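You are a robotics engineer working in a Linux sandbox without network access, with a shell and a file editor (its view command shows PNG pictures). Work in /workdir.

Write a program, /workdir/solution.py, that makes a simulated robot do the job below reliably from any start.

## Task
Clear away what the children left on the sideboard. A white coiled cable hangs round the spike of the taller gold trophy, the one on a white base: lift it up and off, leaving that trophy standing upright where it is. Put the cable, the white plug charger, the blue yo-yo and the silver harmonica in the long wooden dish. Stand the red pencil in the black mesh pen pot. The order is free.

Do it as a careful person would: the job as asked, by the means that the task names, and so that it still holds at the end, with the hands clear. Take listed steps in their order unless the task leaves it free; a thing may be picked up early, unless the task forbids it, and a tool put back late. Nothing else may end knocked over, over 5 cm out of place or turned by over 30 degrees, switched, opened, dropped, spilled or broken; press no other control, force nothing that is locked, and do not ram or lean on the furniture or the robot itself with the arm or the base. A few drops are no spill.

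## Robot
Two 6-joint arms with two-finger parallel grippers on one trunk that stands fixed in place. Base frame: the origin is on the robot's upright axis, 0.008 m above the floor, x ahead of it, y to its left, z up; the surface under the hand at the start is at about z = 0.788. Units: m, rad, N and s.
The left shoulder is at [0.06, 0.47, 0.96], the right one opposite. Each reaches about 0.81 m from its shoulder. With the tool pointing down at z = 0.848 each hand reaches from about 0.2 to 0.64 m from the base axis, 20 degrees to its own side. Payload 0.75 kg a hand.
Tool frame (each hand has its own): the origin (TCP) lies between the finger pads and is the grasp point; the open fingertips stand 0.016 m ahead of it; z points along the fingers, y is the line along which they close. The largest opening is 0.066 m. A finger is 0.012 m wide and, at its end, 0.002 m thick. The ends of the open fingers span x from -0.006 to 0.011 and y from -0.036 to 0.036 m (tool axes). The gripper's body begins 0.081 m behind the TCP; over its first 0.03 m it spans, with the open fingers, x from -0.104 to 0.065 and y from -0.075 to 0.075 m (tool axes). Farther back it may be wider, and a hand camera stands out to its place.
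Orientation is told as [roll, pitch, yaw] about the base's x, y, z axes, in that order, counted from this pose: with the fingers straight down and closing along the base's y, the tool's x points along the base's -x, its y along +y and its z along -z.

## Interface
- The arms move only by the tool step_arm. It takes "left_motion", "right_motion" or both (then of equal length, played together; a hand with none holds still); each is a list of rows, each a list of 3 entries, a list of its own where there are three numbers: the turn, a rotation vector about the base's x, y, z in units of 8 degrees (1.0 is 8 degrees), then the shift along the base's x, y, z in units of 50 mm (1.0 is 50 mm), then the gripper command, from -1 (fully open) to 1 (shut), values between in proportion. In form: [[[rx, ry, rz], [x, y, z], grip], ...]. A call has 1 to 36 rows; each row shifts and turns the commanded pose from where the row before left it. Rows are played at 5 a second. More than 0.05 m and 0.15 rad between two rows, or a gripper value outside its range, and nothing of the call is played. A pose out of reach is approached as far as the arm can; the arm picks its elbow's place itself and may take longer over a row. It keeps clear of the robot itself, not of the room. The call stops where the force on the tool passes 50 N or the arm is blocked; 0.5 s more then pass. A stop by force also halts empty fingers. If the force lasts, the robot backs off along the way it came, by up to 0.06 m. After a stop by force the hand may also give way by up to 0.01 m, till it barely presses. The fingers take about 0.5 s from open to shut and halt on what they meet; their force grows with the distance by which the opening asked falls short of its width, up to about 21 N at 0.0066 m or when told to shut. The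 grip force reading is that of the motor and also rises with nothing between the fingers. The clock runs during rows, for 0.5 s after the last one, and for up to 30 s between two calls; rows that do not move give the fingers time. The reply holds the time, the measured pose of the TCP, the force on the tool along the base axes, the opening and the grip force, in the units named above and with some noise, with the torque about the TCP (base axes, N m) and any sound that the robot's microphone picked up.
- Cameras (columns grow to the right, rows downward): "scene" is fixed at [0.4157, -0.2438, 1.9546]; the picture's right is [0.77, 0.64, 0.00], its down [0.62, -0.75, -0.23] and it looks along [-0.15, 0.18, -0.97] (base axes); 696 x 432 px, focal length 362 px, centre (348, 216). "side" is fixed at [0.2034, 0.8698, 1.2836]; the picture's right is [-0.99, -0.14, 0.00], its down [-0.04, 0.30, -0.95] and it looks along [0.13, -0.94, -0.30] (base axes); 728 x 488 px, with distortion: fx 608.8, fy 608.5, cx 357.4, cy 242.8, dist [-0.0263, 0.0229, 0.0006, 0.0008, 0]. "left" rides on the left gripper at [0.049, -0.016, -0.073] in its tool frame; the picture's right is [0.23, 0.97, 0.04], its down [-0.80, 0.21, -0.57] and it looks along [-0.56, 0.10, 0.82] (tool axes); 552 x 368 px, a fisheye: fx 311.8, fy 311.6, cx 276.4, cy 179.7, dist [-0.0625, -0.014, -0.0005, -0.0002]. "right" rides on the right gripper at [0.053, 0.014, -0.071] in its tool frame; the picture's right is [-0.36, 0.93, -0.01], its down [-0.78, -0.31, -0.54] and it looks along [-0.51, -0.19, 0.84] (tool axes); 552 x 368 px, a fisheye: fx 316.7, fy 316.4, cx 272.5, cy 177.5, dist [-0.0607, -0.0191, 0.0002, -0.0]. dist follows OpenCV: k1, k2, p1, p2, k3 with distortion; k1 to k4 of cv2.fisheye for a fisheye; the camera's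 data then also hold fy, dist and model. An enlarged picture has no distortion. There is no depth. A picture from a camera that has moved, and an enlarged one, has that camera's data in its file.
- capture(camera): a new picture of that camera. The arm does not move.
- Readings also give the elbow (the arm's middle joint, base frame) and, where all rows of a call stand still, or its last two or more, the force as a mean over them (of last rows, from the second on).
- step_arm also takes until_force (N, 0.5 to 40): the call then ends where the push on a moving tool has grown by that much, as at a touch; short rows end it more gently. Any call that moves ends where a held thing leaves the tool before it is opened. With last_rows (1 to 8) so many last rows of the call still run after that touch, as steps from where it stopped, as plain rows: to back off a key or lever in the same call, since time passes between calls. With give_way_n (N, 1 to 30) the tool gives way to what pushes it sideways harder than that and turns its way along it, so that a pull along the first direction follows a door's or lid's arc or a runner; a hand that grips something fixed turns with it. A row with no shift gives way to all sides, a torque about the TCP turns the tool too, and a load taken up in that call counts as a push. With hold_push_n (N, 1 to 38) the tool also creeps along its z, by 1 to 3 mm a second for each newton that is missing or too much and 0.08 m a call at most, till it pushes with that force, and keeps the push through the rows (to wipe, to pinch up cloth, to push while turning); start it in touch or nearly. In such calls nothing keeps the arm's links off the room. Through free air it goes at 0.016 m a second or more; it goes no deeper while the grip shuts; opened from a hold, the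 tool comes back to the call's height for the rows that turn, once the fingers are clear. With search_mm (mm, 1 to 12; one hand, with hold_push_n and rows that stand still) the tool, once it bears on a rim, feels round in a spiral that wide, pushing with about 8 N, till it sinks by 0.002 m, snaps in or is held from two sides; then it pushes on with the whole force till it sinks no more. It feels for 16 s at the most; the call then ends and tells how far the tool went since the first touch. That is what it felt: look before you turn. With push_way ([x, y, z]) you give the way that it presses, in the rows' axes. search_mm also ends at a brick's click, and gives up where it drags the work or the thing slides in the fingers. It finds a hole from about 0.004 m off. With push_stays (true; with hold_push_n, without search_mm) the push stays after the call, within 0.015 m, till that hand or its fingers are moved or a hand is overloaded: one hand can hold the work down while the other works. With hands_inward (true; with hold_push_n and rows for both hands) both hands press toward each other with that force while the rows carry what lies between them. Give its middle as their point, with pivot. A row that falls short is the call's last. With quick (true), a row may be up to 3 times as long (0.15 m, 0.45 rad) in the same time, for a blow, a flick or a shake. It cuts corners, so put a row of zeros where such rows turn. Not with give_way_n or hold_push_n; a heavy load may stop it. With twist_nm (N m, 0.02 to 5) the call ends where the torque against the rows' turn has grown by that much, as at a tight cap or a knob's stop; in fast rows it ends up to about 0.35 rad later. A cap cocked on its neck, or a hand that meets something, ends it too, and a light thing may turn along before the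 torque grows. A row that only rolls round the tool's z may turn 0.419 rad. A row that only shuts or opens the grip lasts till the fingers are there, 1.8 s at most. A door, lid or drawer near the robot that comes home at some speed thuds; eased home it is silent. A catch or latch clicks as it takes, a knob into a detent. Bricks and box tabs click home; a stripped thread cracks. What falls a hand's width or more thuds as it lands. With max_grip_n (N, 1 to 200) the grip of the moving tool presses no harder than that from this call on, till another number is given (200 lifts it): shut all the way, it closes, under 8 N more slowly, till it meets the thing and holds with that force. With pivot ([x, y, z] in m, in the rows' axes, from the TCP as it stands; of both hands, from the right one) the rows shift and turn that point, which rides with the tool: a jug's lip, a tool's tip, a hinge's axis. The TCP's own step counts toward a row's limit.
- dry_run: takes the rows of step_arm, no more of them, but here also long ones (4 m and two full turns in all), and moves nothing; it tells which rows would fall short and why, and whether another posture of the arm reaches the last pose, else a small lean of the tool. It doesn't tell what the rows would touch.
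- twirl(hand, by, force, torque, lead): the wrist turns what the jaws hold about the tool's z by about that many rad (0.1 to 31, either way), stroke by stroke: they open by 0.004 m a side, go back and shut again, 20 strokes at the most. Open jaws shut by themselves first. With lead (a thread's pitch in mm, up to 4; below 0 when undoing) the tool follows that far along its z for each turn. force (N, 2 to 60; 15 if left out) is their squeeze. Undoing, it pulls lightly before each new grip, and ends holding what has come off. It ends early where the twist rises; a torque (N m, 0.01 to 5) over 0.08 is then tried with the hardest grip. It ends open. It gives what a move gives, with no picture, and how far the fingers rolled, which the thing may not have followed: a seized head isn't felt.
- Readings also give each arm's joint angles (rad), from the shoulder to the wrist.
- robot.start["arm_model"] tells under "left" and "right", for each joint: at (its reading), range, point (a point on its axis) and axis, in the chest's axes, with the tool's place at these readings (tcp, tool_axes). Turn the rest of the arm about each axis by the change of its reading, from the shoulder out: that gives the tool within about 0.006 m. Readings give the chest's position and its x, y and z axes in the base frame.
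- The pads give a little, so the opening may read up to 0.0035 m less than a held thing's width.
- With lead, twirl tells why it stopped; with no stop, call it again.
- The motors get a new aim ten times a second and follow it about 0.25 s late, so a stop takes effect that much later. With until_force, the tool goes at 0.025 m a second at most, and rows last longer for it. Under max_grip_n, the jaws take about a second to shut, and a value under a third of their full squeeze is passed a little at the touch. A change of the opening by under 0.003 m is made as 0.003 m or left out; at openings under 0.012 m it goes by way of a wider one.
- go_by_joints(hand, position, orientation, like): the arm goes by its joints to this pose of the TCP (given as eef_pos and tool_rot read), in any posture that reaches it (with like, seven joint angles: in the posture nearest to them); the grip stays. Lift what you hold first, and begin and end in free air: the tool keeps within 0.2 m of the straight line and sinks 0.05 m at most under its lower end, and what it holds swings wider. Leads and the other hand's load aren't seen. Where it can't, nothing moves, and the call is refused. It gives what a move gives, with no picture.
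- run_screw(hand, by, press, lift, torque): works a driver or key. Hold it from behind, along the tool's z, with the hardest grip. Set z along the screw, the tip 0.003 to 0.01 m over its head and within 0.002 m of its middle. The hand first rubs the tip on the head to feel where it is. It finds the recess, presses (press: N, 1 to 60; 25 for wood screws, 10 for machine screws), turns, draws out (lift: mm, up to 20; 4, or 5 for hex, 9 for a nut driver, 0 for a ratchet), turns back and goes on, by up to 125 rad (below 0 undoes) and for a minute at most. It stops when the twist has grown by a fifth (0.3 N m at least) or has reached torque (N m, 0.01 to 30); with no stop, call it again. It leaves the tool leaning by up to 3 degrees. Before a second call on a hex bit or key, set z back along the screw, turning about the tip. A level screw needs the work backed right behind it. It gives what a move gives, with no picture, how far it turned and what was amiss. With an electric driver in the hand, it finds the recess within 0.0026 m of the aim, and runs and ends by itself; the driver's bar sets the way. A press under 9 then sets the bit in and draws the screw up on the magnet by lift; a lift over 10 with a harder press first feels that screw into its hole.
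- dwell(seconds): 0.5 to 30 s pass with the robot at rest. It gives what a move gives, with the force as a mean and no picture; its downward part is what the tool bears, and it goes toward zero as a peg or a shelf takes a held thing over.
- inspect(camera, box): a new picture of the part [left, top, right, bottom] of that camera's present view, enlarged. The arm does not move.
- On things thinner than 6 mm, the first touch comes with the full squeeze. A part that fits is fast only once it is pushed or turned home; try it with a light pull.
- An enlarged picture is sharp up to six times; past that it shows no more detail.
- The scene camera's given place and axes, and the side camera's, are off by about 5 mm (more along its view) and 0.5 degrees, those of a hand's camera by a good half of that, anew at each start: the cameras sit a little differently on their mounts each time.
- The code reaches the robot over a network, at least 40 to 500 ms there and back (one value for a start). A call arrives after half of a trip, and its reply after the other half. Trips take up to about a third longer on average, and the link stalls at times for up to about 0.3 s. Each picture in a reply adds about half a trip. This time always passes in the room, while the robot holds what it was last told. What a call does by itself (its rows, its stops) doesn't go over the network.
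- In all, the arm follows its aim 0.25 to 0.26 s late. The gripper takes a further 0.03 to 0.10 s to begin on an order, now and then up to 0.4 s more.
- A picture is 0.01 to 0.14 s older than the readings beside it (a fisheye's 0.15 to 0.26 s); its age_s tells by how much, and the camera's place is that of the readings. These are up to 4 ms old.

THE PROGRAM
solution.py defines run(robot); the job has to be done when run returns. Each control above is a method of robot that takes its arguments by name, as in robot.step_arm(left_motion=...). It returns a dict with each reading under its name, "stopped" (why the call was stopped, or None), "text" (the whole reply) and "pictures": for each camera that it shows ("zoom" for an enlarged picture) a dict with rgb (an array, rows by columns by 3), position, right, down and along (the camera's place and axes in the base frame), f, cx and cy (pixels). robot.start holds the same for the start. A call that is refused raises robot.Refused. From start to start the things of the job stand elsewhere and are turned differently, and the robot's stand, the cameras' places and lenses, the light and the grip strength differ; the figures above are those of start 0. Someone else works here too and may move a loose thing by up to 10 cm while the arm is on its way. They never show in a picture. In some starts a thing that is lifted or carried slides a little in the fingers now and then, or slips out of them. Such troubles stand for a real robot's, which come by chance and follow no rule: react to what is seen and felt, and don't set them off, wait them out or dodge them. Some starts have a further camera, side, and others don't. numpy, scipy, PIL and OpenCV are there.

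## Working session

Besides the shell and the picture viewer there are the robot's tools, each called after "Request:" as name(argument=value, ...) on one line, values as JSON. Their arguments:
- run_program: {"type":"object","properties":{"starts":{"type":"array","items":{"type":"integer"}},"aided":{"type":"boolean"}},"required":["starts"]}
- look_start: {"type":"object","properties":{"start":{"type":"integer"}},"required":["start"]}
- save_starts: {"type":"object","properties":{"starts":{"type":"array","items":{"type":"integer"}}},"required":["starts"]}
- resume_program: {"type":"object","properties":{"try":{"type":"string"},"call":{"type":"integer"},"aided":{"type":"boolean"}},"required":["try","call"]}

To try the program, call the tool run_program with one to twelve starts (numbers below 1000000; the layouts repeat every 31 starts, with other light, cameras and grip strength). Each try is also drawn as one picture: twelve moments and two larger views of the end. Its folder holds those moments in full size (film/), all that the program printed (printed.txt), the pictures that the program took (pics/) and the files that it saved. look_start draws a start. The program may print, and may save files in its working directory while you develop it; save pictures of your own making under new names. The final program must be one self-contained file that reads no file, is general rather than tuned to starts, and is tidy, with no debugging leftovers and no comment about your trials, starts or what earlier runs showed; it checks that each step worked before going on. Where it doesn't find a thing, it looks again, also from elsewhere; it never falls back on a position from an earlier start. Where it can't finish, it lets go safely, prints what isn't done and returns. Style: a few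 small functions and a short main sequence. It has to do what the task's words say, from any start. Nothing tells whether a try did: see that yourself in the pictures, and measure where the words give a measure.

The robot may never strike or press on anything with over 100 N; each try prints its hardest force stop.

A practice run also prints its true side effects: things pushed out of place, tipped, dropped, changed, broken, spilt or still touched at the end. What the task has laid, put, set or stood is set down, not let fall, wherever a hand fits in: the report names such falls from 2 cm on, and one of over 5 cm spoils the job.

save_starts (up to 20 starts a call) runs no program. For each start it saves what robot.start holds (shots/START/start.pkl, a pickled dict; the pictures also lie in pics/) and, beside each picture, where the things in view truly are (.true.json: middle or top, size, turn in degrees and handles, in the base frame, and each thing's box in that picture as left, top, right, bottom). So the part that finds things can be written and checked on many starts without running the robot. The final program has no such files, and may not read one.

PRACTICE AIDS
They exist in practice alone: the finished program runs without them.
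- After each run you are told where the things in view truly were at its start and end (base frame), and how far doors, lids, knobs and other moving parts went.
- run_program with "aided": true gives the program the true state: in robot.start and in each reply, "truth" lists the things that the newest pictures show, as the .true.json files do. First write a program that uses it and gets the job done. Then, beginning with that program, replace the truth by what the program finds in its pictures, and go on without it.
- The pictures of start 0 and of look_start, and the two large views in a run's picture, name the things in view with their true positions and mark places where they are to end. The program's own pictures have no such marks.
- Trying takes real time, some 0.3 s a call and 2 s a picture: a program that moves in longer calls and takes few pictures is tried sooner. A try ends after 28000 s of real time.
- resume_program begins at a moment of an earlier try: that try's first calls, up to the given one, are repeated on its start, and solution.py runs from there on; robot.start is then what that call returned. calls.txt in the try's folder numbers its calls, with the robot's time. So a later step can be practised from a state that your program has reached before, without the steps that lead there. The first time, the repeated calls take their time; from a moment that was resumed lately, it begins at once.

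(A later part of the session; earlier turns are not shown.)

```bash
cd /workdir && cat src/d_room.py src/e_arm.py
```

```text
# ---------------------------------------------------------------- What is known of the room

JOBS = {"yo-yo": "dish", "charger": "dish", "harmonica": "dish", "cable": "dish", "pencil": "pen pot"}
TABLE_DEPTH, CUP_HEIGHT, SPIKE_HEIGHT = 0.45, 0.215, 0.334
STANDING_PENCIL = Shape(ROUND, [loop(RED, 40, 40, 120)], [disc(62, 90, 158)])
VOXEL = 0.01
SPACE = vectors(*np.meshgrid(*(np.arange(*span, VOXEL) for span in ((0.1, 0.9), (-0.7, 0.7), (0, 0.6))), indexing="ij"))


class Room:
    """The sideboard, the things on it and the space that other things take up."""

    def __init__(self, robot):
        self.robot = robot
        self.errors = np.zeros(7)  # the scene camera's shift and turn, and the table's height
        self.edge = np.array([0.3, 0.0])  # the front edge: its x at y = 0, and its slope
        self.things, self.view, self.clutter = {}, None, None
        self.may_hang = True  # whether the cable can still be on the trophy
        self.misses = []  # things that a hand's camera did not find where the scene camera showed them

    @property
    def table(self):
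        return 0.795 + self.errors[6]

    def depth(self, points):
        """How far the points lie behind the sideboard's front edge."""
        return points[..., 0] - self.edge[0] - self.edge[1] * points[..., 1]

    def on_table(self, margin=0.0):
        return abs(self.depth(AREA) - TABLE_DEPTH / 2) < TABLE_DEPTH / 2 - margin

    def table_points(self):
        return AREA[self.on_table(0.02)] + UP * self.table

    def hangs(self, thing):
        return thing is not None and thing.name == "cable" and thing.origin[2] > self.table + 0.1

    def in_dish(self, points):
        """Under 1 for points within the dish's rim."""
        dish = self.things["dish"]
        return (abs(((points - dish.origin) @ dish.axes)[..., :2] / dish.scale / [0.143, 0.063]) ** 3.3).sum(axis=-1)

    def is_done(self, name):
        thing = self.things.get(name)
        if not thing or JOBS.get(name) not in self.things:
            return False
        if name == "pencil":
            return thing.shape is STANDING_PENCIL
        return not self.hangs(thing) and self.in_dish(thing.origin) < 0.8

    def scene_view(self, sharp, arm=None):
        """What the scene camera sees now, past the arm if one is out; if sharp, put together from enlarged parts."""
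        whole = self.robot.capture(camera="scene")["pictures"]["scene"]
        size = np.array(whole["rgb"].shape[1::-1])
        eye, axes = camera_frame(whole)
        wanted = lens(whole, (AREA[12:-24:8, 60:-20:8].reshape(-1, 3) + UP * self.table - eye) @ axes).clip(0, size - 1)
        low, span = wanted.min(axis=0), np.ptp(wanted, axis=0) + 1
        step = span / np.ceil(span / (size * whole["f"] / 1100))
        tiles, counts = np.unique((wanted - low) // step, axis=0, return_counts=True)
        boxes = [np.r_[low + tile * step - 1, low + (tile + 1) * step + 1].clip(0, np.tile(size, 2)).tolist()
                 for tile in tiles[counts > 20] if sharp]
        parts = [self.robot.inspect(camera="scene", box=box)["pictures"]["zoom"] for box in boxes]
        picture = overhead_picture(whole, parts, self.table)
        down, blind = camera_frame(picture)[1], grow(picture["rgb"].max(axis=2) == 0, 5)
        for middle, radius in zip(*arm.balls(arm.joints, arm.width)) if arm else ():
            pixel, size = lens(picture, (middle - eye) @ down), (radius + 0.012) * picture["f"] / (eye - middle)[2]
            cv2.circle(blind, pixel.astype(int), int(size), 1, -1)
        return View(picture, lambda: (eye + self.errors[:3], turn("xyz", *self.errors[3:6]) @ down), blind, self.table_points())

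    def survey(self):
        """Look at the sideboard, with the arms out of the way, and bring everything up to date."""
        view = self.scene_view(sharp=True)
        self.find_edge(view)
        self.update(view)
        self.map_clutter(view)
        self.view = view

    def update(self, view):
        for name in SHAPES:
            thing = self.locate(name, view)
            self.things.pop(name, None)
            if thing:
                self.things[name] = thing
                view.busy &= ~grow(view.cover(thing), 9)
                if name != "dish" and not self.hangs(thing):
                    view.hidden |= view.cover(thing)
            if name == "trophy" and "cable" in self.things:
                view.hidden |= view.cover(self.things["cable"])

    def still_there(self, name, arm):
        """Whether the dish or pot is where it was, seen past the arm above it. If not, all is looked for anew."""
        known, views = self.things[name], [self.scene_view(False, arm), arm.look(self)]
        matches = [fit(known, views, shift=shift, scale=0, tries=3000) for shift in (2 * MM, 0.05)]
        here, best = sum(contrast(known.shape, np.array([match.pose for match in matches]), view, 3 * MM) for view in views)
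        if best < here + 0.15 and length(matches[0].origin - known.origin) < 0.008:
            return True
        self.things[name] = moved = matches[int(best > here)]
        self.update(self.scene_view(True, arm))
        self.things[name] = moved
        return length(moved.origin - known.origin) < 0.008

    def missed(self, thing):
        self.misses.append(thing)
        del self.things[thing.name]

    def find_edge(self, view):
        """The front edge is the line along which the warm top meets the cooler floor."""
        def cost(lines):
            y = np.linspace(-0.55, 0.55, 80)
            points = vectors(lines[:, :1] + lines[:, 1:] * y, y, self.table)
            top, floor = (view.tint(points + [step, 0, 0], BROWN) for step in (4 * MM, -4 * MM))
            bare = 1 - view.look_up(view.busy, points + [0.015, 0, 0])
            return -np.nan_to_num(np.tanh(4 * (top - floor)) * bare * np.exp(-(top / 0.3) ** 2)).mean(axis=1)

        lines = vectors(*np.meshgrid(np.arange(0.18, 0.38, 0.004), np.arange(-0.2, 0.2, 0.01))).reshape(-1, 2)
        self.edge, _ = search(cost, lines, [2 * MM, 0.005], rounds=4)
        y = np.array([-0.8, 0.8, 0.8, -0.8])
        floor = vectors(self.edge[0] + self.edge[1] * y + [0.008, 0.008, -0.4, -0.4], y, self.table)
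        view.busy &= ~paint(view.busy.shape, [view.pixels(floor)])

    def locate(self, name, view):
        """Where the view shows a thing: near its last place if it is still there, else anywhere."""
        known = self.things.get(name)
        if name == "trophy":
            return self.locate_trophy(known, view)
        if known and known.shape is not STANDING_PENCIL:
            near = fit(known, [view], shift=6 * MM, scale=0.01)
            if near.score > SEEN + 0.05:
                return self.settled(near, [view])
        found = self.search(name, view)
        if found and not (self.is_done(name) and self.was_there(found)):
            return self.settled(found, [view])
        if name == "pencil":
            return Thing(name, STANDING_PENCIL, self.things["pen pot"].pose) if self.pencil_stands(view) else None
        return known if known and self.may_be_there(known, view) else None

    def was_there(self, match):
        """Whether the match already showed in the last survey, while the thing itself was elsewhere."""
        return contrast(match.shape, match.pose[None], self.view.uncovered(), 2.2 * MM)[0] > match.score - 0.15

    def may_be_there(self, thing, view):
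        """Whether a thing whose outline isn't seen is largely hidden, or shows in part among others in the dish."""
        tint = view.tint(placed(thing.scale * thing.shape.points, thing.origin, thing.axes), thing.shape.tints)
        return (np.isnan(tint) | (tint > 0) & self.is_done(thing.name)).mean() > 0.35

    def locate_trophy(self, known, view):
        """The tall trophy is the one under the cable; once known, it is followed from its last place."""
        cable = self.things.get("cable")
        if self.hangs(cable) and (not known or length(cable.origin[:2] - known.origin[:2]) > 0.035):
            guess = Thing("trophy", SHAPES["trophy"][0], np.r_[cable.origin[:2], self.table, 0, 0, 0, known.scale if known else 1])
            return fit(guess, [view], shift=0.015, yaw=1, scale=0, tries=2500)
        if not known:
            return None
        moved = fit(known, [view], shift=0.05, scale=0, tries=3000)
        return moved if moved.score > contrast(known.shape, known.pose[None], view, 3.5 * MM)[0] + 0.15 else known

    def search(self, name, view):
        """The best match anywhere on the sideboard; for the cable also at the height of the trophy's cup."""
        doubts = sum(length(AREA[..., :2] - miss.origin[:2]) < 0.04 for miss in self.misses if miss.name == name)
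        lying = find(name, view, self.table, self.on_table(0.005) & (doubts < 2))
        if name != "cable":
            return lying
        trophy = self.things.get("trophy")
        near = length(AREA[..., :2] - trophy.origin[:2]) < 0.13 if trophy else self.on_table()
        hanging = find(name, view, self.table + CUP_HEIGHT, near, tilt=0.5, tries=3000) if self.may_hang else None
        return hanging if hanging and (not trophy or not lying or hanging.score > lying.score) else lying

    def pencil_stands(self, view):
        """Whether something red shows in and above the pen pot's mouth."""
        if "pen pot" not in self.things:
            return False
        mouth = view.cover(Thing("pencil", STANDING_PENCIL, self.things["pen pot"].pose))
        return (view.tints[RED][mouth > 0] > 1.4).sum() > 40

    def settled(self, thing, views):
        """The thing, resting on what is under it."""
        if thing.name == "cable":
            thing = aim_plugs(thing, views)
        if not self.hangs(thing):
            in_dish = thing.name in JOBS and "dish" in self.things and self.in_dish(thing.origin) < 0.8
            thing.pose[2] = self.table + (0.01 if in_dish else 0)
        return thing

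    def map_clutter(self, view):
        """Distances from the wall and from whatever else may stand on the sideboard."""
        unseen = view.blind
        covered = np.any([unseen, *(view.cover(self.things[name]) for name in {"trophy", "cable"} & set(self.things))], axis=0)
        other = np.uint8(ndimage.binary_fill_holes(cv2.morphologyEx(view.busy & ~unseen, cv2.MORPH_CLOSE, np.ones((11, 11)))))
        _, labels, stats, _ = cv2.connectedComponentsWithStats(cv2.morphologyEx(other, cv2.MORPH_OPEN, np.ones((7, 7))))
        other = np.uint8((labels > 0) & (stats[labels, cv2.CC_STAT_AREA] > 700)) | unseen
        feet, depth, y = SPACE[:, :, :1], self.depth(SPACE[:, :, :1]), SPACE[:, :, :1, 1]
        # Heights don't show from above: allow for a television on the right and for tall things at the back.
        height = np.select([(y < -0.3) & (depth > 0.11), depth > np.where(y > 0.4, 0.37, 0.25)], [0.55, 0.27], 0.07)
        stands = (view.look_up(grow(other, 25), feet + UP * self.table) > 0) & (depth > 0.02) & (SPACE[..., 2] < height)
        stands &= view.look_up(grow(other, 3) | covered & grow(other, 25), SPACE + UP * self.table) > 0
        self.clutter = VOXEL * (ndimage.distance_transform_edt(~(stands | (depth > TABLE_DEPTH))) - 0.5)

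    def distance(self, points, without=None):
        """How far the points are from everything but the table's top; exact up to a few centimetres."""
        cells = np.moveaxis(points - SPACE[0, 0, 0] - UP * self.table, -1, 0) / VOXEL
        nearest = ndimage.map_coordinates(self.clutter, cells, order=1, mode="nearest")
        for thing in self.things.values():
            near = length(points[..., :2] - thing.origin[:2]) < (0.22 if thing.name == "dish" else 0.14)
            if thing.name != without and near.any():
                nearest[near] = np.minimum(nearest[near], thing.distance(points[near]) - 0.02 * self.hangs(thing))
        return nearest


# ---------------------------------------------------------------- The arms

UPPER_ARM, CRANK, FOREARM, HAND = np.hypot(0.3, 0.06), np.arctan2(0.06, 0.3), 0.3, 0.2
LOWEST, HIGHEST = np.array([[-2.0, -1.7, 0.53, -2.85, 0.25, -2.9], [2.0, 1.19, 2.85, 2.85, 2.1, 2.9]])
SHOULDERS = {"left": np.array([0.06, 0.47, 0.96]), "right": np.array([0.06, -0.47, 0.96])}
WIDEST = 0.066
FINGERTIPS = np.array([3, 0, 16]) * MM
# Balls (x, y, z, radius; tool axes) that fill a shut finger and, with some room to spare, the gripper's body.
FINGER = MM * np.array([[0, 1.5, 14, 2], [7, 1.5, 14, 2], [-2, 3, 7, 3], [8, 3, 7, 3], [-4, 5, 0, 4], [8, 5, 0, 4],
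                        [-6, 8, -10, 6], [9, 8, -10, 6], [-9, 11, -22, 8], [10, 11, -22, 8],
                        [-15, 16, -40, 12], [14, 16, -40, 12], [-12, 18, -60, 13], [8, 18, -60, 13]])
BODY = MM * np.array([[x, y, -85, 27] for x in (-16, 4) for y in (-60, -30, 0, 30, 60)]
                     + [[-86, 0, -112, 42], [-50, 0, -120, 28], [-10, 0, -118, 46], [0, 0, -155, 52], [0, 0, -200, 50]])


def chain(joints):
    """The TCP's place and axes, the elbow and the wrist, all counted from the shoulder."""
    yaw, lift, bend, *wrist_joints = np.moveaxis(joints, -1, 0)
    elbow = UPPER_ARM * turn("zy", yaw, lift + CRANK)[..., 2]
    forearm = turn("zy", yaw, lift + bend)
    wrist = elbow + FOREARM * forearm[..., 2]
    axes = forearm @ turn("zyz", *wrist_joints)
    return wrist + HAND * axes[..., 2], axes, elbow, wrist


def solve(place, axes):
    """The joints for a TCP pose counted from the shoulder. Out of reach, the elbow passes its limit."""
    x, y, z = np.moveaxis(place - HAND * axes[..., 2], -1, 0)
    stretch = (x * x + y * y + z * z - UPPER_ARM ** 2 - FOREARM ** 2) / (2 * UPPER_ARM * FOREARM)
    yaw, bend = np.arctan2(y, x), np.arccos(np.clip(stretch, -1, 1))
    lift = np.arctan2(np.hypot(x, y), z) - np.arctan2(FOREARM * np.sin(bend), UPPER_ARM + FOREARM * np.cos(bend))
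    hand = np.swapaxes(turn("zy", yaw, lift + bend), -1, -2) @ axes
    return vectors(yaw, lift - CRANK, bend + CRANK - excess(stretch, 1), np.arctan2(hand[..., 1, 2], hand[..., 0, 2]),
                   np.arccos(np.clip(hand[..., 2, 2], -1, 1)), np.arctan2(hand[..., 2, 1], -hand[..., 2, 0]))


def lead(joints, sense):
    """How far the command must lie ahead of joints that move in the given sense: sag and friction."""
    _, axes, elbow, wrist = chain(joints * [0, 1, 1, 1, 1, 1])
    on_shoulder, on_elbow = wrist[0] + 0.05 * axes[0, 2], wrist[0] - elbow[0] + 0.07 * axes[0, 2]
    friction = [0.18, 0.15 + 2.1 * on_shoulder, 0.43, 0.24, 0.2, 0.2]
    return np.radians(sense * friction - [0, 2.95 * on_shoulder, 1.3 * on_elbow, 0, 0, 0])


def steps_of(joints):
    """The TCP's turns and shifts between successive rows of joints."""
    places, axes, *_ = chain(np.array(joints))
    return Rotation.from_matrix(axes[1:] @ np.swapaxes(axes[:-1], 1, 2)).as_rotvec(), np.diff(places, axis=0)


class Arm:
    """One arm: where it truly is, and moves that make up for its soft joints."""

    def __init__(self, robot, side):
        self.robot, self.side, self.reply = robot, side, robot.start
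        self.sign = 1 if side == "left" else -1
        self.shoulder = SHOULDERS[side]
        self.errors = np.zeros(15)  # of the joints, the shoulder's place, and the camera's place and turn
        self.command, self.sense, self.opening, self.trail = self.joints, np.zeros(6), WIDEST, []
        self.picture = robot.start["pictures"][side]
        (place, axes, *_), (eye, camera) = chain(self.joints), camera_frame(self.picture)
        self.mount = (eye - place - self.shoulder) @ axes, axes.T @ camera
        self.parked = solve(np.array([0.02, -0.22 * self.sign, 0.09]), turn("zy", -1.48 * self.sign, np.pi))

    @property
    def joints(self):
        axes = turn("zyxy", *self.reply[self.side + "_tool_rot"][::-1], np.pi)
        return solve(self.reply[self.side + "_eef_pos"] - self.shoulder, axes)

    @property
    def width(self):
        return self.reply[self.side + "_gripper_width"]

    @property
    def place(self):
        return self.tool(self.joints)[0]

    def tool(self, joints):
        """The true place and axes of the TCP at these joint readings."""
        place, axes, *_ = chain(joints + self.errors[:6])
        return place + self.shoulder + self.errors[6:9], axes

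    def joints_for(self, place, axes):
        return solve(place - self.shoulder - self.errors[6:9], axes) - self.errors[:6]

    def camera(self, joints):
        place, axes = self.tool(joints)
        return place + axes @ (self.mount[0] + self.errors[9:12]), axes @ turn("xyz", *self.errors[12:]) @ self.mount[1]

    def fingers(self, opening):
        spread = np.multiply.outer(opening, [[0, 0.5, 0]])
        return np.concatenate([(FINGER[:, :3] + spread) * [1, side, 1] for side in (1, -1)], axis=-2)

    def blind_spots(self, opening):
        """The mask of the hand camera's picture that the fingers and the lens's rim hide."""
        size = self.picture["rgb"].shape[:2]
        skin = (FINGER[:, 3, None, None] + 2 * MM) * np.vstack([np.eye(3), -np.eye(3)])
        hulls = [(half[:, None] + skin)[:-2].reshape(-1, 3) for half in np.split(self.fingers(opening), 2)]
        mask = paint(size, [lens(self.picture, (hull - self.mount[0]) @ self.mount[1]) for hull in hulls])
        return grow(mask, 3) | (length(vectors(*np.indices(size)) - np.divide(size, 2)) > 0.53 * size[1])

    def balls(self, joints, opening):
        """Middles and radii of balls that fill the fingers, the gripper, its camera and the arm."""
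        place, axes, elbow, wrist = chain(joints + self.errors[:6])
        body = np.vstack([BODY, np.r_[self.mount[0] - 0.005 * self.mount[1][:, 2], 0.017]])
        links = [elbow + share * (wrist - elbow) for share in np.arange(0, 0.9, 0.11)] + [0.6 * elbow, 0.8 * elbow]
        middles = np.concatenate([placed(self.fingers(opening), place, axes), placed(body[:, :3], place, axes),
                                  np.stack(links, axis=-2)], axis=-2)
        return middles + self.shoulder + self.errors[6:9], np.r_[FINGER[:, 3], FINGER[:, 3], body[:, 3], [0.042] * len(links)]

    def gaps(self, room, joints, opening, without=None):
        """The gap between each of those balls and the nearest thing, the table or the robot itself."""
        points, radii = self.balls(joints, opening)
        x, y, z = np.moveaxis(points, -1, 0)
        table = z - room.table + np.where(radii < 7 * MM, 0.012, 0)  # fingertips may touch it
        trunk = np.maximum(x - 0.18, np.minimum(z - 0.87, self.sign * y + 0.12))
        base = np.maximum(length(points[..., :2] - self.shoulder[:2]) - 0.09, z - 1.0)
        return np.minimum.reduce([room.distance(points, without), table, trunk, base]) - radii

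    def follow(self, path, touching=False):
        """Go through these joints, one set a row. True if all rows were played."""
        commands = [self.command]
        for joints, step in zip(path, np.diff(path, axis=0, prepend=[self.joints])):
            self.sense = np.clip(self.sense + step / 0.001, -1, 1)
            aim = joints + lead(joints, self.sense)
            turns, shifts = steps_of([commands[-1], aim])
            parts = int(max(length(turns[0]) / 0.135, length(shifts[0]) / 0.045)) + 1
            commands += list(np.linspace(commands[-1], aim, parts + 1)[1:])
        rows = [[(spin / np.radians(8)).tolist(), (shift / 0.05).tolist(), 1 - 2 * self.opening / WIDEST]
                for spin, shift in zip(*steps_of(commands))]
        for first in range(0, len(rows), 36):
            self.reply = self.robot.step_arm(**{self.side + "_motion": rows[first:first + 36]})
            if self.reply["stopped"] or "out of reach" in self.reply["text"]:
                self.command = self.joints
                return False
        # Rows are relative, so a miss in free air tells that the command lies elsewhere than it was thought to.
        miss = np.clip(self.joints - path[-1], -0.02, 0.02) * (abs(self.sense) == 1)
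        self.command = commands[-1] + (0 if touching else 0.5) * miss
        return True

    def swing(self, joints, pace=1.0):
        """Go to these joints, turning each one evenly, with a soft start and end."""
        self.trail.append(self.joints)
        turns, shifts = steps_of(np.linspace(self.joints, joints, 9))
        count = int(max(length(turns).sum() / 0.095, length(shifts).sum() / 0.03) / pace) + 2
        share = np.linspace(0, 1, count + 1)[1:, None]
        return self.follow(self.joints + (share - 0.07 * np.sin(2 * np.pi * share)) * (joints - self.joints))

    def slide(self, place, axes, stages=1, touching=False):
        """Go straight to this pose, in stages that each correct the last. False if something is in the way."""
        start, start_axes = self.tool(self.joints)
        spin = Rotation.from_matrix(axes @ start_axes.T).as_rotvec()
        count = int(max(length(place - start) / 0.009, length(spin) / 0.05) / stages) + 1
        for shares in np.linspace(0, 1, stages * count + 1)[1:].reshape(stages, count, 1):
            places = start + shares * (place - start)
            path = self.joints_for(places, Rotation.from_rotvec(shares * spin).as_matrix() @ start_axes)
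            may_touch = touching and shares[-1] == 1
            played = self.follow(np.clip(path, LOWEST - 0.1, HIGHEST + 0.03), may_touch)
            if not played or length(self.place - places[-1]) > (0.009 if may_touch else 0.014):
                return False
        return True

    def grip(self, opening):
        self.opening = float(np.clip(opening, 0, WIDEST))
        rows = [[[0, 0, 0], [0, 0, 0], 1 - 2 * self.opening / WIDEST]] * 2
        self.reply = self.robot.step_arm(**{self.side + "_motion": rows})

    def fold(self):
        """Draw the hand straight back to the shoulder, then park it over the robot's own deck."""
        yaw = self.joints[0]
        self.swing(solve(np.array([0.2 * np.cos(yaw), 0.2 * np.sin(yaw), 0.18]), turn("y", np.pi)))
        self.swing(self.parked)

    def look(self, room):
        self.reply = self.robot.dwell(seconds=0.5)
        picture, joints = self.robot.capture(camera=self.side)["pictures"][self.side], self.joints
        return View(picture, lambda: self.camera(joints), self.blind_spots(self.width), room.table_points())


def strain(joints, margin=0.0):
    """By how much joints lie outside their range."""
    return (excess(joints + margin - HIGHEST) + excess(LOWEST + margin - joints)).sum(axis=-1)


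def route(room, arm, start, goal, load=None, margin=0.02):
    """Joint waypoints from start to goal that keep clear of everything, or None.

    A load is the name of the held thing and its corners in tool axes; it is kept over the table."""
    def clearance(joints):
        gap = arm.gaps(room, joints, WIDEST if load is None else arm.width, load and load[0]).min(axis=-1)
        if load:
            corners = placed(load[1], *arm.tool(joints))
            gap = np.minimum.reduce([gap, room.distance(corners, load[0]).min(axis=-1),
                                     corners[..., 2].min(axis=-1) - room.table, room.depth(corners).mean(axis=-1)])
        return gap

    def is_free(first, second):
        joints = np.linspace(first, second, int(length((second - first) * levers) / 0.008) + 2)
        needed = (ends + 0.2 * length((joints[:, None] - nodes[:2]) * levers)).min(axis=1)
        return (clearance(joints) > np.minimum(needed, margin)).all()

    levers = np.array([0.55, 0.55, 0.4, 0.2, 0.22, 0.12])
    nodes = start + RANDOM.random((500, 1)) * (goal - start) + RANDOM.normal(size=(500, 6)) * RANDOM.uniform(0.05, 0.6, (500, 1))
    nodes = np.vstack([start, goal, *arm.trail[-12:], nodes[(strain(nodes) == 0) & (clearance(nodes) > margin + 0.005)][:150]])
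    ends = clearance(nodes[:2]) - 2 * MM
    costs, cleared = length((nodes[:, None] - nodes) * levers) + 0.05, set()
    for _ in range(400):
        before = dijkstra(costs, indices=1, return_predecessors=True)[1]
        if before[0] < 0:
            break
        way = [0]
        while way[-1] != 1:
            way.append(before[way[-1]])
        blocked = next((leg for leg in zip(way, way[1:]) if leg not in cleared and not is_free(*nodes[list(leg)])), None)
        if blocked is None:
            return nodes[way[1:]]
        cleared.update(zip(way, way[1:way.index(blocked[1])]))
        costs[blocked] = costs[blocked[::-1]] = np.inf
    return None


def travel(room, arm, goal, load=None, margin=0.02):
    """Take the arm to these joints by a clear way. True if it got there."""
    for room_to_spare in (margin, margin / 2):
        way = route(room, arm, arm.joints, goal, load, room_to_spare)
        if way is not None:
            return all(arm.swing(joints, 0.7 if load else 1.0) for joints in way)
    return False


def park(room, arm):
    """Take the arm out of the scene camera's way."""
    for _ in range(3):
        if abs(arm.joints - arm.parked).max() < 0.1 or travel(room, arm, arm.parked):
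            return
        place, axes = arm.tool(arm.joints)
        arm.slide(place + 0.02 * (UP - axes[:, 2]), axes)
```

```bash
cd /workdir && cat src/f_calib.py src/g_plan.py
```

```text
# ---------------------------------------------------------------- Looking with the hands; calibration

ARM_DOUBT = np.r_[np.radians([0.4, 0.4, 0.4, 3, 3, 3]), [0.02] * 3, [2.5 * MM] * 3, np.radians([0.25] * 3)]
ROOM_DOUBT = np.r_[5 * MM, 5 * MM, 8 * MM, np.radians([0.4] * 3), 8 * MM]
TIP_CORNERS = np.array([[10, 33, 15.5], [10, -33, 15.5]]) * MM


def viewpoints(room, arm, targets, count, nearest, farthest, margin):
    """Joints from which the hand camera sees as many of the targets as it can, each from another side."""
    tries = 20000
    axes = turn("zyz", *RANDOM.uniform([-np.pi, 1.5, -np.pi], [np.pi, np.pi, np.pi], (tries, 3)).T)
    aims = targets[RANDOM.integers(len(targets), size=(2, tries))].mean(axis=0)
    sight = RANDOM.uniform(nearest, farthest, (tries, 1)) * unit(RANDOM.normal([-0.25, 0, 1], [0.1, 0.15, 0], (tries, 3)))
    joints = arm.joints_for(aims - (axes @ (arm.mount[0] + sight)[..., None])[..., 0], axes)
    from_above = (axes[:, 2] * unit(sight)).sum(axis=1) < -0.6
    joints = joints[from_above & (strain(joints, 0.05) == 0) & (abs(joints[:, 3]) < 1.5)][:1500]
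    joints = joints[arm.gaps(room, joints, WIDEST).min(axis=1) > margin + 0.01]
    eyes, cameras = arm.camera(joints)
    rays = targets - eyes[:, None]
    pixels = np.moveaxis(lens(arm.picture, rays @ cameras), -1, 0)[::-1]
    seen = ndimage.map_coordinates(ndimage.binary_dilation(arm.blind_spots(WIDEST), iterations=35, border_value=1),
                                   pixels, order=0, cval=1) == 0
    if "trophy" in room.things:
        on_the_way = eyes[:, None] + np.linspace(0, 0.75, 16)[:, None, None, None] * rays
        seen &= room.things["trophy"].distance(on_the_way).min(axis=0) > 0.02
    worth = np.sqrt((seen * np.minimum(farthest / length(rays), 1) ** 2).sum(axis=1))
    joints, eyes, worth = joints[worth > 0], eyes[worth > 0], worth[worth > 0]
    marks, novelty, chosen = np.hstack([joints[:, 3:] * [1, 1, 0.4], 6 * eyes]), np.full(len(joints), 1.5), []
    for _ in range(min(count, len(joints))):
        chosen.append(np.argmax(worth * novelty))
        novelty = np.minimum(novelty, length(marks - marks[chosen[-1]]))
    return sorted(joints[chosen], key=lambda each: each[5] + each[3])


def look_at(room, arm, targets, count, nearest=0.18, farthest=0.3, margin=0.02):
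    """Views of the targets from several sides."""
    return [arm.look(room) for joints in viewpoints(room, arm, np.array(targets), count, nearest, farthest, margin)
            if travel(room, arm, joints, margin=margin)]


def fingertip_pixels(arm, views):
    """Where the hand camera sees the corners of the open fingertips: they are dark in every view."""
    brightest = np.percentile([picture["rgb"].max(axis=2) for picture in [arm.picture, *(view.picture for view in views)]], 80, axis=0)
    found = []
    for corner in TIP_CORNERS:
        tip, root = lens(arm.picture, (corner * [[1, 1, 1], [0.3, 1.15, 0]] - arm.mount[0]) @ arm.mount[1])
        patch = cv2.resize(cv2.getRectSubPix(np.float32(brightest), (61, 61), tuple(tip)), None, fx=3, fy=3)
        labels, _ = ndimage.label(patch <= np.percentile(patch, [2, 70]) @ [0.6, 0.4])
        finger = np.argwhere(labels == np.bincount(labels[labels > 0]).argmax())[:, ::-1]
        found.append(tip + (finger[np.argmax(finger @ (tip - root))] - 91) / 3)
    return np.array(found)


def landmarks(thing):
    """Points on a thing that any view of it pins down."""
    ends = {"pencil": [-0.05, 0.05], "harmonica": [-0.03, 0.03]}.get(thing.name, [0.0])
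    return placed(vectors(ends, 0, thing.shape.points[0, 2]), thing.origin, thing.axes)


def sightings(room, views, names, doubt):
    """For each landmark in each view: the view, its name, its height and its direction from the camera."""
    found = []
    for view in views:
        eye, axes = view.locate()
        for name in names:
            thing = room.things[name]
            if view.look_up(view.hidden, thing.origin[None])[0] and doubt < 0.01:
                continue
            if doubt > 0.01:
                thing = find(name, view, room.table, length(AREA[..., :2] - thing.origin[:2]) < doubt)
            else:
                thing = fit(thing, [view], shift=doubt, scale=0.01)
            rim = thing and silhouette(thing.shape, thing.pose[None], view)[0]
            if thing and thing.score > SEEN and view.look_up(view.hidden, rim).mean() < 0.4:
                found += [(view, (name, i), point[2] - room.table, (point - eye) @ axes)
                          for i, point in enumerate(sorted(landmarks(thing), key=lambda p: p @ room.things[name].axes[:, 0]))]
    return found


def adjust(room, arms, seen, tips):
    """Find the errors of arms and cameras that make all sightings agree. Returns the middle miss."""
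    keys = sorted({key for _, key, _, _ in seen})
    places = np.array([landmarks(room.things[name])[i, :2] for name, i in keys])
    home = solve(np.array([0.24, 0, 0.2]), turn("y", np.pi))  # the readings are truest in this posture

    def misses(values):
        room.errors, arms[0].errors, arms[1].errors, shifts = np.split(values, [7, 22, 37])
        spots = dict(zip(keys, places + shifts.reshape(-1, 2)))
        cameras = {view: view.locate() for view in {view for view, *_ in seen}}
        result = [room.errors / ROOM_DOUBT]
        for arm, pixels in zip(arms, tips):
            eye, axes = arm.camera(home)
            result += [arm.errors / ARM_DOUBT, (arm.tool(home)[0] - arm.shoulder - chain(home)[0]) / (2.5 * MM),
                       (lens(arm.picture, (placed(TIP_CORNERS, *arm.tool(home)) - eye) @ axes) - pixels).ravel() / 1.2]
        rays = np.array([(np.r_[spots[key], room.table + height] - cameras[view][0]) @ cameras[view][1]
                         for view, key, height, _ in seen])
        off = (rays - length(rays)[:, None] * unit(np.array([ray for *_, ray in seen]))) / MM
        return np.concatenate(result + [(off / (1 + (length(off)[:, None] / softness) ** 2) ** 0.35).ravel()])

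    values = np.r_[room.errors, arms[0].errors, arms[1].errors, np.zeros(places.size)]
    for softness in (10, 1.5):
        values = least_squares(misses, values, x_scale=0.01, max_nfev=15).x
    return np.median(length(misses(values)[-3 * len(seen):].reshape(-1, 3))) * MM


def calibrate(room, arms):
    """Look at the small things with both hands, and learn where the hands and cameras truly are."""
    names = [name for name in JOBS if name != "cable" and name in room.things]
    views, tips = [], []
    for arm in arms:
        own = look_at(room, arm, [point for name in names for point in landmarks(room.things[name])], 6, margin=0.04)
        views, tips = views + own, tips + [fingertip_pixels(arm, own)]
        travel(room, arm, arm.parked, margin=0.04)
    scene = room.view.uncovered()
    for doubt in (0.08, 5 * MM, 2 * MM):
        adjust(room, arms, sightings(room, views, names, doubt) + sightings(room, [scene], names, 2 * MM), tips)
        for name in names:
            room.things[name].pose[2] = room.table
            room.things[name] = fit(room.things[name], [scene], shift=8 * MM, tries=1000)
    room.things = {name: room.things[name] for name in names}


# ---------------------------------------------------------------- Planning a move

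# A move is a row of numbers, each within plus or minus its limit. The price is the cost of using all of that.
LIMITS, PRICES = np.array([
    (7, 0), (1, 1), (1.05, 1), (0.3, 1.5), (0.75, 3), (1, 1),  # the grip: heading, where along, lean, cant, skew, height
    (0.4, 0.5), (0.4, 0.5), (0.5, 0.3),  # turns about x, y and z while lifting
    (1, 0), (1, 0), (1, 0), (0.25, 1), (0.25, 1), (7, 0)]).T  # the new place: two coordinates, extra height, three turns
GRIP, LIFT, PUT = slice(0, 6), slice(6, 9), slice(9, 15)
HOVER, GRIPPED, FREED, LIFTED, ABOVE, SET_DOWN, WITHDRAWN = range(7)
FLOORS = {"table": 0.0, "dish": 0.009, "pen pot": 0.005}
SLOTS = {"yo-yo": 0.073, "charger": 0.015, "harmonica": -0.055, "cable": -0.045}  # places along the dish
SPARE = 0.014  # by how much the jaws open wider than the thing
WORKABLE = 24  # the highest cost of a move that is still made


def jaws(thing, spare, skew=0.0):
    """The opening that leaves this much to spare round a thing. Only the charger may be taken askew."""
    across = thing.shape.width * thing.scale + 0.03 * abs(skew) * (thing.name == "charger")
    return np.minimum(across + spare, WIDEST)


def hold_on(thing, heading, along, lean, cant, skew, height):
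    """The TCP's place and axes for a grip, in the thing's own axes."""
    _, half_length, half_width, *_, top, _ = thing.shape.blocks[0] * thing.scale
    if thing.shape.attitudes is OBLONG:
        heading = np.pi * np.round(heading / np.pi) + skew * (thing.name == "charger")
    if thing.name == "cable":
        contact = turn("z", heading)[:, :, 1] * np.copysign(0.03 * thing.scale, along)[:, None] + UP * top / 2
    else:
        contact = vectors(along * excess(half_length, half_width + 0.3 * excess(half_length, 0.03)), 0,
                          top / 2 + 0.25 * abs(height) * excess(top, 0.008))
    lowest, leaning, canting = {"pencil": (-1.5 * MM, 0.85, 0.4), "cable": (1.5 * MM, 0.75, 0.6)}.get(thing.name, (4 * MM, 1, 1))
    axes = turn("zxy", heading, cant * canting, np.pi - lean * leaning)
    corner = abs(axes[:, 2, 0]) * 5.5 * MM + abs(axes[:, 2, 1]) * jaws(thing, 0.008, skew) / 2
    past_contact = np.minimum((top / 2 - lowest - corner) / -axes[:, 2, 2], 0.018)
    tips = contact + excess(past_contact)[:, None] * axes[:, :, 2] + (excess(-past_contact) * -axes[:, 2, 2])[:, None] * UP
    return tips - axes @ FINGERTIPS, axes


def lifted(room, thing, tilt_x, tilt_y, spin):
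    """Two poses of the thing on its way up. The hanging cable is centred on the spike and raised past its tip."""
    if not room.hangs(thing):
        tilts = [turn("xyz", *share * np.array([tilt_x, tilt_y, spin])) for share in (0.25, 0.7)]
        return [(thing.origin + height * tilt @ UP, tilt @ thing.axes) for height, tilt in zip((0.024, 0.06), tilts)]
    trophy = room.things["trophy"]
    over_tip = SPIKE_HEIGHT * trophy.scale + 0.022 + 0.035 * np.hypot(tilt_x, tilt_y)
    return [(trophy.origin + UP * (CUP_HEIGHT * trophy.scale + 0.025), turn("xyz", *thing.pose[3:6] * [0.6, 0.6, 1])),
            (trophy.origin + UP * over_tip[:, None], turn("xyz", tilt_x, tilt_y, thing.pose[5] + spin))]


def laid(room, thing, goal, along, u, v, extra, tilt_x, tilt_y, yaw):
    """The thing's origin and axes when it is let go. In the pen pot the end that is held is up."""
    axes = turn("xyzy", tilt_x, tilt_y, yaw, np.copysign(np.pi / 2 * (goal == "pen pot"), -along))
    if goal == "table":
        y = 0.35 * v
        spot = vectors(room.edge[0] + room.edge[1] * y + 0.19 + 0.14 * u, y, room.table)
    else:
        reach = (0.11, 0.04) if goal == "dish" else (0.005, 0.005)
        spot = placed(vectors(u * reach[0], v * reach[1], 0), room.things[goal].origin, room.things[goal].axes)
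    bottom = (axes[:, 2] @ np.vstack([*thing.hulls()]).T).min(axis=1)
    return spot + UP * (FLOORS[goal] + 3 * MM + 0.035 * excess(extra) - bottom)[:, None], axes


def waypoints(room, thing, goal, choices):
    """For each choice, the TCP's places and axes from HOVER to WITHDRAWN, and the thing's corners in tool axes."""
    hold, hold_axes = hold_on(thing, *choices[:, GRIP].T)
    spot, spot_axes = laid(room, thing, goal, choices[:, 1], *choices[:, PUT].T)
    above = spot + UP * {"table": 0.04, "dish": 0.06, "pen pot": 0.115}[goal]
    poses = [(thing.origin, thing.axes)] * 2 + lifted(room, thing, *choices[:, LIFT].T) + [(above, spot_axes)] + [(spot, spot_axes)] * 2
    places = np.stack([origin + (axes @ hold[:, :, None])[:, :, 0] for origin, axes in poses], axis=1)
    tools = np.stack([axes @ hold_axes for _, axes in poses], axis=1)
    places[:, [HOVER, WITHDRAWN]] += 0.06 * unit(0.5 * UP - tools[..., 2][:, [HOVER, WITHDRAWN]])
    return places, tools, (np.vstack([*thing.hulls()]) - hold[:, None]) @ hold_axes


def awkwardness(room, arm, thing, goal, choices):
    """The cost of moves for being out of reach, for a poor grip and for a poor place to put the thing."""
    places, tools, corners = waypoints(room, thing, goal, choices)
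    joints = arm.joints_for(places, tools)
    jumps = excess(abs(np.delete(np.diff(joints, axis=1), LIFTED, axis=1)), 0.9).sum(axis=(1, 2))
    cost = 1000 * (strain(joints, 0.03).sum(axis=1) + jumps + excess(abs(choices), LIMITS).sum(axis=1))
    cost += (choices / LIMITS) ** 2 @ PRICES
    cost += (1 + tools[:, [HOVER, ABOVE], 2] @ arm.mount[1][:, 2]).sum(axis=1)  # the camera should look down
    cost += 8 * excess(choices[:, PUT][:, 2]) + 0.1 * abs(joints[:, ABOVE] - joints[:, LIFTED])[:, 3:].sum(axis=1)
    lying = placed(corners, places[:, SET_DOWN], tools[:, SET_DOWN])
    if goal == "dish":
        dish = room.things["dish"]
        leftward = (lying.mean(axis=1) - dish.origin) @ dish.axes[:, 0] * np.sign(dish.axes[1, 0])
        cost += 50 * abs(leftward - SLOTS[thing.name] * dish.scale)
        cost += 20 * excess(room.in_dish(lying).max(axis=1), 0.75)
    if goal == "table":  # well onto the sideboard, and handy for the right arm
        way = lying.mean(axis=1) - SHOULDERS["right"]
        cost += 25 * excess(length(way[:, :2]), 0.45) + 300 * excess(0.04 - room.depth(lying).min(axis=1))
        if thing.shape.attitudes is OBLONG:
            cost += 2 * (unit(way) * tools[:, SET_DOWN, :, 1]).sum(axis=1) ** 2
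    return cost


def tightness(room, arm, thing, goal, choices, first):
    """The cost of moves, from the given waypoint on, for coming close to things."""
    places, tools, corners = waypoints(room, thing, goal, choices)
    stops, spares = np.array([[0, 1], [0.5, SPARE], [0.8, SPARE], [1, SPARE], [2, 0], [2.4, 0], [2.7, 0], [3, 0],
                              [4, 0], [4.4, 0], [4.7, 0], [5, SPARE], [5.3, SPARE], [6, SPARE]]).T
    shares = excess(1 - abs(stops[:, None] - np.arange(7)))
    joints = shares @ arm.joints_for(places, tools)
    gaps = arm.gaps(room, joints, jaws(thing, spares, choices[:, 4:5]), thing.name)
    fingers, body = gaps[..., :2 * len(FINGER)].min(axis=-1), gaps[..., 2 * len(FINGER):].min(axis=-1)
    load = room.distance(placed(corners[:, None], *arm.tool(joints[:, 7:12])), thing.name).min(axis=(1, 2))
    cost = 10 * excess(1 - load / MM) + 2 * np.exp(-excess(load) / (0.025 if goal == "table" else 3 * MM))
    for part in ((stops <= LIFTED) & (stops >= first), stops >= ABOVE):
        for gap, least in ((fingers[:, part].min(axis=1) / MM, 1.5), (body[:, part].min(axis=1) / MM, 6)):
            cost += 3 * excess(least - gap) + 2 * np.exp(-excess(gap, least) / (2 * least))
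    return cost


@dataclass
class Move:
    """How an arm is to take a thing and put it in or on the goal."""
    arm: Arm
    thing: Thing
    goal: str
    choice: np.ndarray
    cost: float

    def poses(self, room):
        places, tools, _ = waypoints(room, self.thing, self.goal, self.choice[None])
        return list(zip(places[0], tools[0]))

    def load(self, room):
        return self.thing.name, waypoints(room, self.thing, self.goal, self.choice[None])[2][0]

    def result(self, room):
        """The thing as it will lie."""
        origins, axes = laid(room, self.thing, self.goal, *self.choice[np.r_[1, PUT], None])
        if self.goal == "pen pot":
            return Thing("pencil", STANDING_PENCIL, room.things["pen pot"].pose)
        return replace(self.thing, pose=np.r_[origins[0, :2], room.table + FLOORS[self.goal], 0, 0, self.choice[-1], self.thing.scale])


def plan(room, arm, thing, goal, held=None):
    """The best move that can be found. If the thing is already held by a move, its grip is kept."""
    def cost(choices):
        return awkwardness(room, arm, thing, goal, choices) + tightness(room, arm, thing, goal, choices, LIFTED if held else HOVER)

    spread = np.array([0.5, 0.4, 0.3, 0.1, 0.25, 0.4, 0.15, 0.15, 0.15, 0.25, 0.25, 0.2, 0.08, 0.08, 0.5])
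    seeds = RANDOM.uniform(-1, 1, (24000, len(LIMITS))) * np.minimum(LIMITS, 6.3 * spread)
    if held:
        seeds[:, :PUT.start], spread[:PUT.start] = held.choice[:PUT.start], 0
    awkward = excess(awkwardness(room, arm, thing, goal, seeds), 12)
    rounds = 35 if awkward.min() < 500 else 1
    return Move(arm, thing, goal, *search(cost, seeds[np.argsort(awkward)[:500]], spread, rounds, 20, 160, 0.15))


def best_move(room, arms, thing, held=None):
    """A move that takes a thing to its goal or else to where the right arm can go on. None if there is none."""
    def cheapest(goal):
        return min((plan(room, arm, thing, goal, held) for arm in arms), key=lambda move: move.cost)

    moves = [cheapest(JOBS[thing.name])]
    # The cable goes into the dish last, on top of the rest, so from the trophy it is laid aside.
    detour = -WORKABLE if room.hangs(thing) else 6 if thing.origin[1] > 0 else WORKABLE
    if moves[0].cost > detour + 4 or moves[0].cost > WORKABLE:
        moves.append(cheapest("table"))
    return min((move for move in moves if move.cost < WORKABLE),
               key=lambda move: move.cost + detour * (move.goal == "table"), default=None)
```

```bash
cd /workdir && cat src/h_main.py src/z_dev.py; cat dev/build.sh dev/sub.py
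```

```text
# ---------------------------------------------------------------- Doing the job

def study_trophy(room, arm):
    """Look at the trophy from several sides, to learn how high and how askew the coil hangs. True if it is seen."""
    cable, trophy = room.things["cable"], room.things["trophy"]
    close = look_at(room, arm, [cable.origin, cable.origin - 0.06 * UP], 3, 0.15, 0.26)
    views = [room.view.uncovered(), *close]
    room.things["trophy"] = fit(trophy, views, shift=8 * MM, yaw=0.6, tries=2000)
    cable.pose[3:5] = 0  # from above alone, a tilt can't be told from its opposite
    room.things["cable"] = cable = aim_plugs(fit(cable, views, shift=4 * MM, lift=7 * MM, tilt=0.4, tries=9000), views)
    return any(contrast(cable.shape, cable.pose[None], view, 2.2 * MM)[0] > SEEN - 0.1 for view in close)


def look_for(room, arms, name):
    """Search with the hand cameras, above all where tall things hide the sideboard from the scene camera."""
    points = room.table_points()[::40]
    points = points[abs(points[:, 1]) < 0.45]
    hidden = points[room.view.look_up(room.view.hidden, points) > 0]
    for arm in arms:
        views = look_at(room, arm, np.vstack([RANDOM.permutation(part)[:20] for part in (points, hidden)]), 3, 0.22, 0.35)
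        park(room, arm)
        for view in views:
            found = find(name, view, room.table, room.on_table(0.005))
            if found and sum(fit(found, [other]).score > SEEN for other in views) > 1:
                room.things[name] = room.settled(fit(found, views), views)
                return


def holds(arm, thing):
    return 0.3 * thing.shape.width < arm.width < WIDEST - MM


def is_in_place(room, move):
    """Look at the thing from close by and correct its place. False if it isn't where it was expected."""
    if room.hangs(move.thing):
        return room.still_there("trophy", move.arm)
    seen = fit(move.thing, [move.arm.look(room)], scale=0.005)
    if seen.score < SEEN - 0.07 or length(seen.origin - move.thing.origin) > 0.014:
        room.missed(move.thing)
        return False
    move.thing = seen
    return True


def pick_up(room, move):
    """Grip the thing and lift it. True if the hand then holds it."""
    arm = move.arm
    arm.grip(WIDEST)
    if not travel(room, arm, arm.joints_for(*move.poses(room)[HOVER])) or not is_in_place(room, move):
        return False
    poses, opening = move.poses(room), jaws(move.thing, SPARE, move.choice[4])
    arm.grip(opening)
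    if arm.slide(*poses[GRIPPED], stages=4, touching=True):
        arm.grip(0)
        if holds(arm, move.thing):
            arm.slide(*poses[FREED])
            arm.slide(*poses[LIFTED], stages=3 if room.hangs(move.thing) else 1)
            return holds(arm, move.thing)
    arm.grip(opening)
    arm.slide(*poses[HOVER])
    return False


def let_go(arm, place, axes):
    arm.grip(arm.width + SPARE)
    arm.slide(place, axes)


def leave(room, move):
    """Lower the held thing onto whatever is below it, and let go."""
    (place, axes), (name, corners) = move.arm.tool(move.arm.joints), move.load(room)
    places = place - np.arange(0, 0.5, 2 * MM)[:, None] * UP
    corners = placed(corners, places, axes)
    free = np.minimum(room.distance(corners, name), corners[..., 2] - room.table).min(axis=1) > 3 * MM
    move.arm.slide(places[free.argmin()], axes, stages=6, touching=True)
    let_go(move.arm, place, axes)


def set_down(room, move):
    """Carry the held thing to its place, lower it and let go. If the place is no longer good, choose anew."""
    arm = move.arm
    for attempt in range(5):
        poses = move.poses(room)
        arrived = move.cost < WORKABLE and travel(room, arm, arm.joints_for(*poses[ABOVE]), move.load(room))
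        if arrived and (move.goal == "table" or room.still_there(move.goal, arm)):
            arm.slide(*poses[SET_DOWN], stages=4, touching=True)
            if holds(arm, move.thing) and length(arm.place - poses[SET_DOWN][0]) < 0.015:
                let_go(arm, *poses[WITHDRAWN])
                room.things[move.thing.name] = move.result(room)
                return True
            arm.slide(*poses[ABOVE])
        if not holds(arm, move.thing):
            return False
        move = attempt < 2 and best_move(room, [arm], move.thing, move) or plan(room, arm, move.thing, "table", move)
    leave(room, move)
    return False


def next_move(room, arms, name):
    """Find the thing and its goal, looking from elsewhere if need be, and plan its move."""
    for needed in (name, JOBS[name]):
        if needed not in room.things:
            look_for(room, arms, needed)
        if needed not in room.things:
            return None
    if room.hangs(room.things[name]) and not study_trophy(room, arms[0]):
        room.missed(room.things[name])
        return None
    return best_move(room, arms, room.things[name])


def carry_out(room, arms, move):
    """Make the move, with the other arm out of the way. True if the thing was set down."""
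    for arm in arms:
        if arm is not move.arm:
            park(room, arm)
    done = pick_up(room, move) and set_down(room, move)
    if done and move.thing.name == "cable":
        room.may_hang = False
    return done


def run(robot):
    room, arms = Room(robot), [Arm(robot, "left"), Arm(robot, "right")]
    for arm in arms:
        arm.fold()
    for _ in range(3):
        if len(room.things) < len(SHAPES):
            room.survey()
    calibrate(room, arms)
    room.survey()
    setbacks = dict.fromkeys(JOBS, 0.0)
    while waiting := [name for name in JOBS if not room.is_done(name) and setbacks[name] < 6]:
        name = min(waiting, key=lambda each: (setbacks[each] // 2, not room.hangs(room.things.get(each))))
        move = next_move(room, arms, name)
        setbacks[name] += 0.3 if move and carry_out(room, arms, move) else 1
        for arm in arms:
            park(room, arm)
        room.survey()
    for name, goal in JOBS.items():
        if not room.is_done(name):
            print(f"Not done: the {name} is not in the {goal}.")




# ================================================================ DEV ONLY
import pickle as _pickle, time as _time, traceback as _tb
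np.set_printoptions(precision=1, suppress=True, linewidth=200)
_N={'dish':'carved wooden dish','pen pot':'pen pot','cable':'coiled cable','trophy':'trophy','yo-yo':'yo-yo','pencil':'coloured pencil','harmonica':'harmonica','charger':'plug charger'}
_TRUTH={}; _NOTES=[]; _STATE={'n':0,'t':0}
def _see(r):
    for o in r.get('truth') or []:
        _TRUTH['small trophy' if o['name']=='trophy' and o['size'][2]<.25 else o['name']]=o
def note(*a):
    _NOTES.append('[%d %.1f] '%(_STATE['n'],_STATE['t'])+' '.join(str(x) for x in a))
class _Logged:
    def __init__(s,robot):
        s._r=robot; s.start=robot.start; s.Refused=robot.Refused; s.log=[('start',{},s._pack(robot.start))]; _see(robot.start)
    def _pack(s,r):
        r=dict(r)
        if r.get('pictures'):
            r['pictures']={k:dict(p,rgb=cv2.imencode('.png',p['rgb'],[cv2.IMWRITE_PNG_COMPRESSION,1])[1]) for k,p in r['pictures'].items()}
        return r
    def __getattr__(s,name):
        def call(**kw):
            r=getattr(s._r,name)(**kw); s.log.append((name,kw,s._pack(r))); _see(r)
            _STATE['n']+=1; _STATE['t']=r.get('t',_STATE['t'])
            if r.get('stopped') or 'reach' in r['text']: note('STOP',r.get('stopped'),[l for l in r['text'].split('\n') if 'reach' in l])
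            return r
        return call
def report(room,arms):
    if not _TRUTH: return
    line='table %.1f'%((room.table-_TRUTH['carved wooden dish']['foot_top_z'][0])*1e3)
    for n,t in room.things.items():
        if _N[n] in _TRUTH:
            c=t.origin+t.axes[:,0]*{'pencil':.008,'charger':.007}.get(n,0)
            line+=' |%s %.2f %.0f %.0f'%(n[:3],t.score,*(c[:2]-_TRUTH[_N[n]]['centre'][:2])*1e3)
    print(line)
    for a in arms: print(a.side,np.degrees(a.errors[:6]),a.errors[6:12]*1e3,np.degrees(a.errors[12:]))
def _trace(name,show):
    f=globals().get(name)
    if f is None: return
    def g(*a,**k):
        t0=_time.process_time(); r=f(*a,**k); note(name,show(r,*a,**k),'cpu %.1f'%(_time.process_time()-t0)); return r
    globals()[name]=g
_trace('route',lambda r,room,arm,*a,**k:(arm.side,None if r is None else len(r)))
_trace('adjust',lambda r,room,arms,seen,t:(len(seen),round(r*1e3,2)))
_trace('plan',lambda m,*a,**k:'%s %s %s %.1f'%(m.arm.side,m.thing.name,m.goal,m.cost))
for _n in('pick_up','set_down','look_for','study_trophy','calibrate'): _trace(_n,lambda r,*a,**k:r)
_SNAP=[]; _ARMS=[]
def _th(t): return (t.name,-1 if t.shape is STANDING_PENCIL else SHAPES[t.name].index(t.shape),t.pose.copy(),t.score)
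def _snap(tag,room,**k):
    _SNAP.append(dict(tag=tag,n=_STATE['n'],errors=room.errors.copy(),edge=room.edge.copy(),things=[_th(t) for t in room.things.values()],arms=[a.errors.copy() for a in _ARMS],flags=(room.may_hang,0),clutter=np.packbits(room.clutter<0),**k))
def _method(cls,name,after):
    f=getattr(cls,name)
    def g(s,*a,**k):
        r=f(s,*a,**k); after(r,s,*a,**k); return r
    setattr(cls,name,g)
def _state(room):
    line=''
    for n in SHAPES:
        t=room.things.get(n)
        if t is None: line+=' |%s NONE'%n; continue
        line+=' |%s%s %.2f'%(n[:4],'*' if n in JOBS and room.is_done(n) else '',t.score)
        if _N[n] in _TRUTH: line+=' %.0f %.0f'%tuple(((t.origin+t.axes[:,0]*{'pencil':.008,'charger':.007}.get(n,0))[:2]-_TRUTH[_N[n]]['centre'][:2])*1e3)
    return line
_method(Arm,'__init__',lambda r,s,*a:_ARMS.append(s))
_method(Room,'survey',lambda r,s:(note('SURVEY',_state(s)),_snap('survey',s)))
_method(Room,'still_there',lambda r,s,n,a:(note('still_there',n,r),_snap('still',s)))
_method(Room,'missed',lambda r,s,t:note('MISSED',t.name))
_method(Arm,'slide',lambda r,s,p,R,**k:note('  slide',r,(s.place-p)*1e3,np.array(s.reply[s.side+'_wrist_force']),'w %.1f'%(s.width*1e3)))
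_method(Arm,'grip',lambda r,s,o:note('  grip %.1f -> %.1f'%(o*1e3,s.width*1e3)))
_co=carry_out; _SUM=[]
def carry_out(room,arms,move):
    t=move.thing; note('MOVE',move.arm.side,t.name,move.goal,'%.1f'%move.cost,np.round(move.choice,2).tolist())
    _snap('move',room,move=(move.arm.side,_th(t),move.goal,move.choice.copy(),move.cost))
    r=_co(room,arms,move); note('END',r,'hover fix',(move.thing.origin-t.origin)*1e3,'%.2f'%move.thing.score); _snap('end',room,seen=_th(move.thing))
    _SUM.append('%s:%s>%s%s'%(move.arm.side[0],t.name[:3],move.goal[:3],'' if r else ' FAIL')); return r
_pu=pick_up
def pick_up(room,move):
    r=_pu(room,move)
    if r and room.hangs(move.thing):
        move.arm.look(room); c=_TRUTH.get('coiled cable'); t=_TRUTH.get('trophy')
        if c and t: note('LIFTED centre over tip',(np.array(c['centre'])-[*t['centre'][:2],t['foot_top_z'][1]])*1e3)
    return r
_nm=next_move; _CNT=[0]
def next_move(room,arms,name):
    _CNT[0]+=1
    if _CNT[0]>13: raise Exception('dev cap')
    m=_nm(room,arms,name)
    if not m: _SUM.append('NOPLAN:'+name[:3]); _snap('noplan',room,name=name)
    return m
_run=run
def run(robot):
    rb=_Logged(robot)
    try: _run(rb)
    except Exception: print(_tb.format_exc()[-500:])
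    print(' '.join(_SUM)); _pickle.dump(_SNAP,open('snap.pkl','wb')); _pickle.dump(rb.log,open('log.pkl','wb')); open('notes.txt','w').write('\n'.join(_NOTES)+'\n')
#!/bin/bash
cat /workdir/src/[a-y]_*.py > /workdir/dev/sol.py
if [ "$1" = dev ]; then cat /workdir/src/[a-z]_*.py > /workdir/solution.py; fi
if [ "$1" = final ]; then cp /workdir/dev/sol.py /workdir/solution.py; fi
def sub(f,a,b):
    f='/workdir/src/'+f; s=open(f).read(); assert s.count(a)==1,(f,s.count(a),a); open(f,'w').write(s.replace(a,b))
def between(f,a,z,b):
    f='/workdir/src/'+f; s=open(f).read(); i=s.index(a); j=s.index(z,i+1) if z else len(s); open(f,'w').write(s[:i]+b+s[j:])
```

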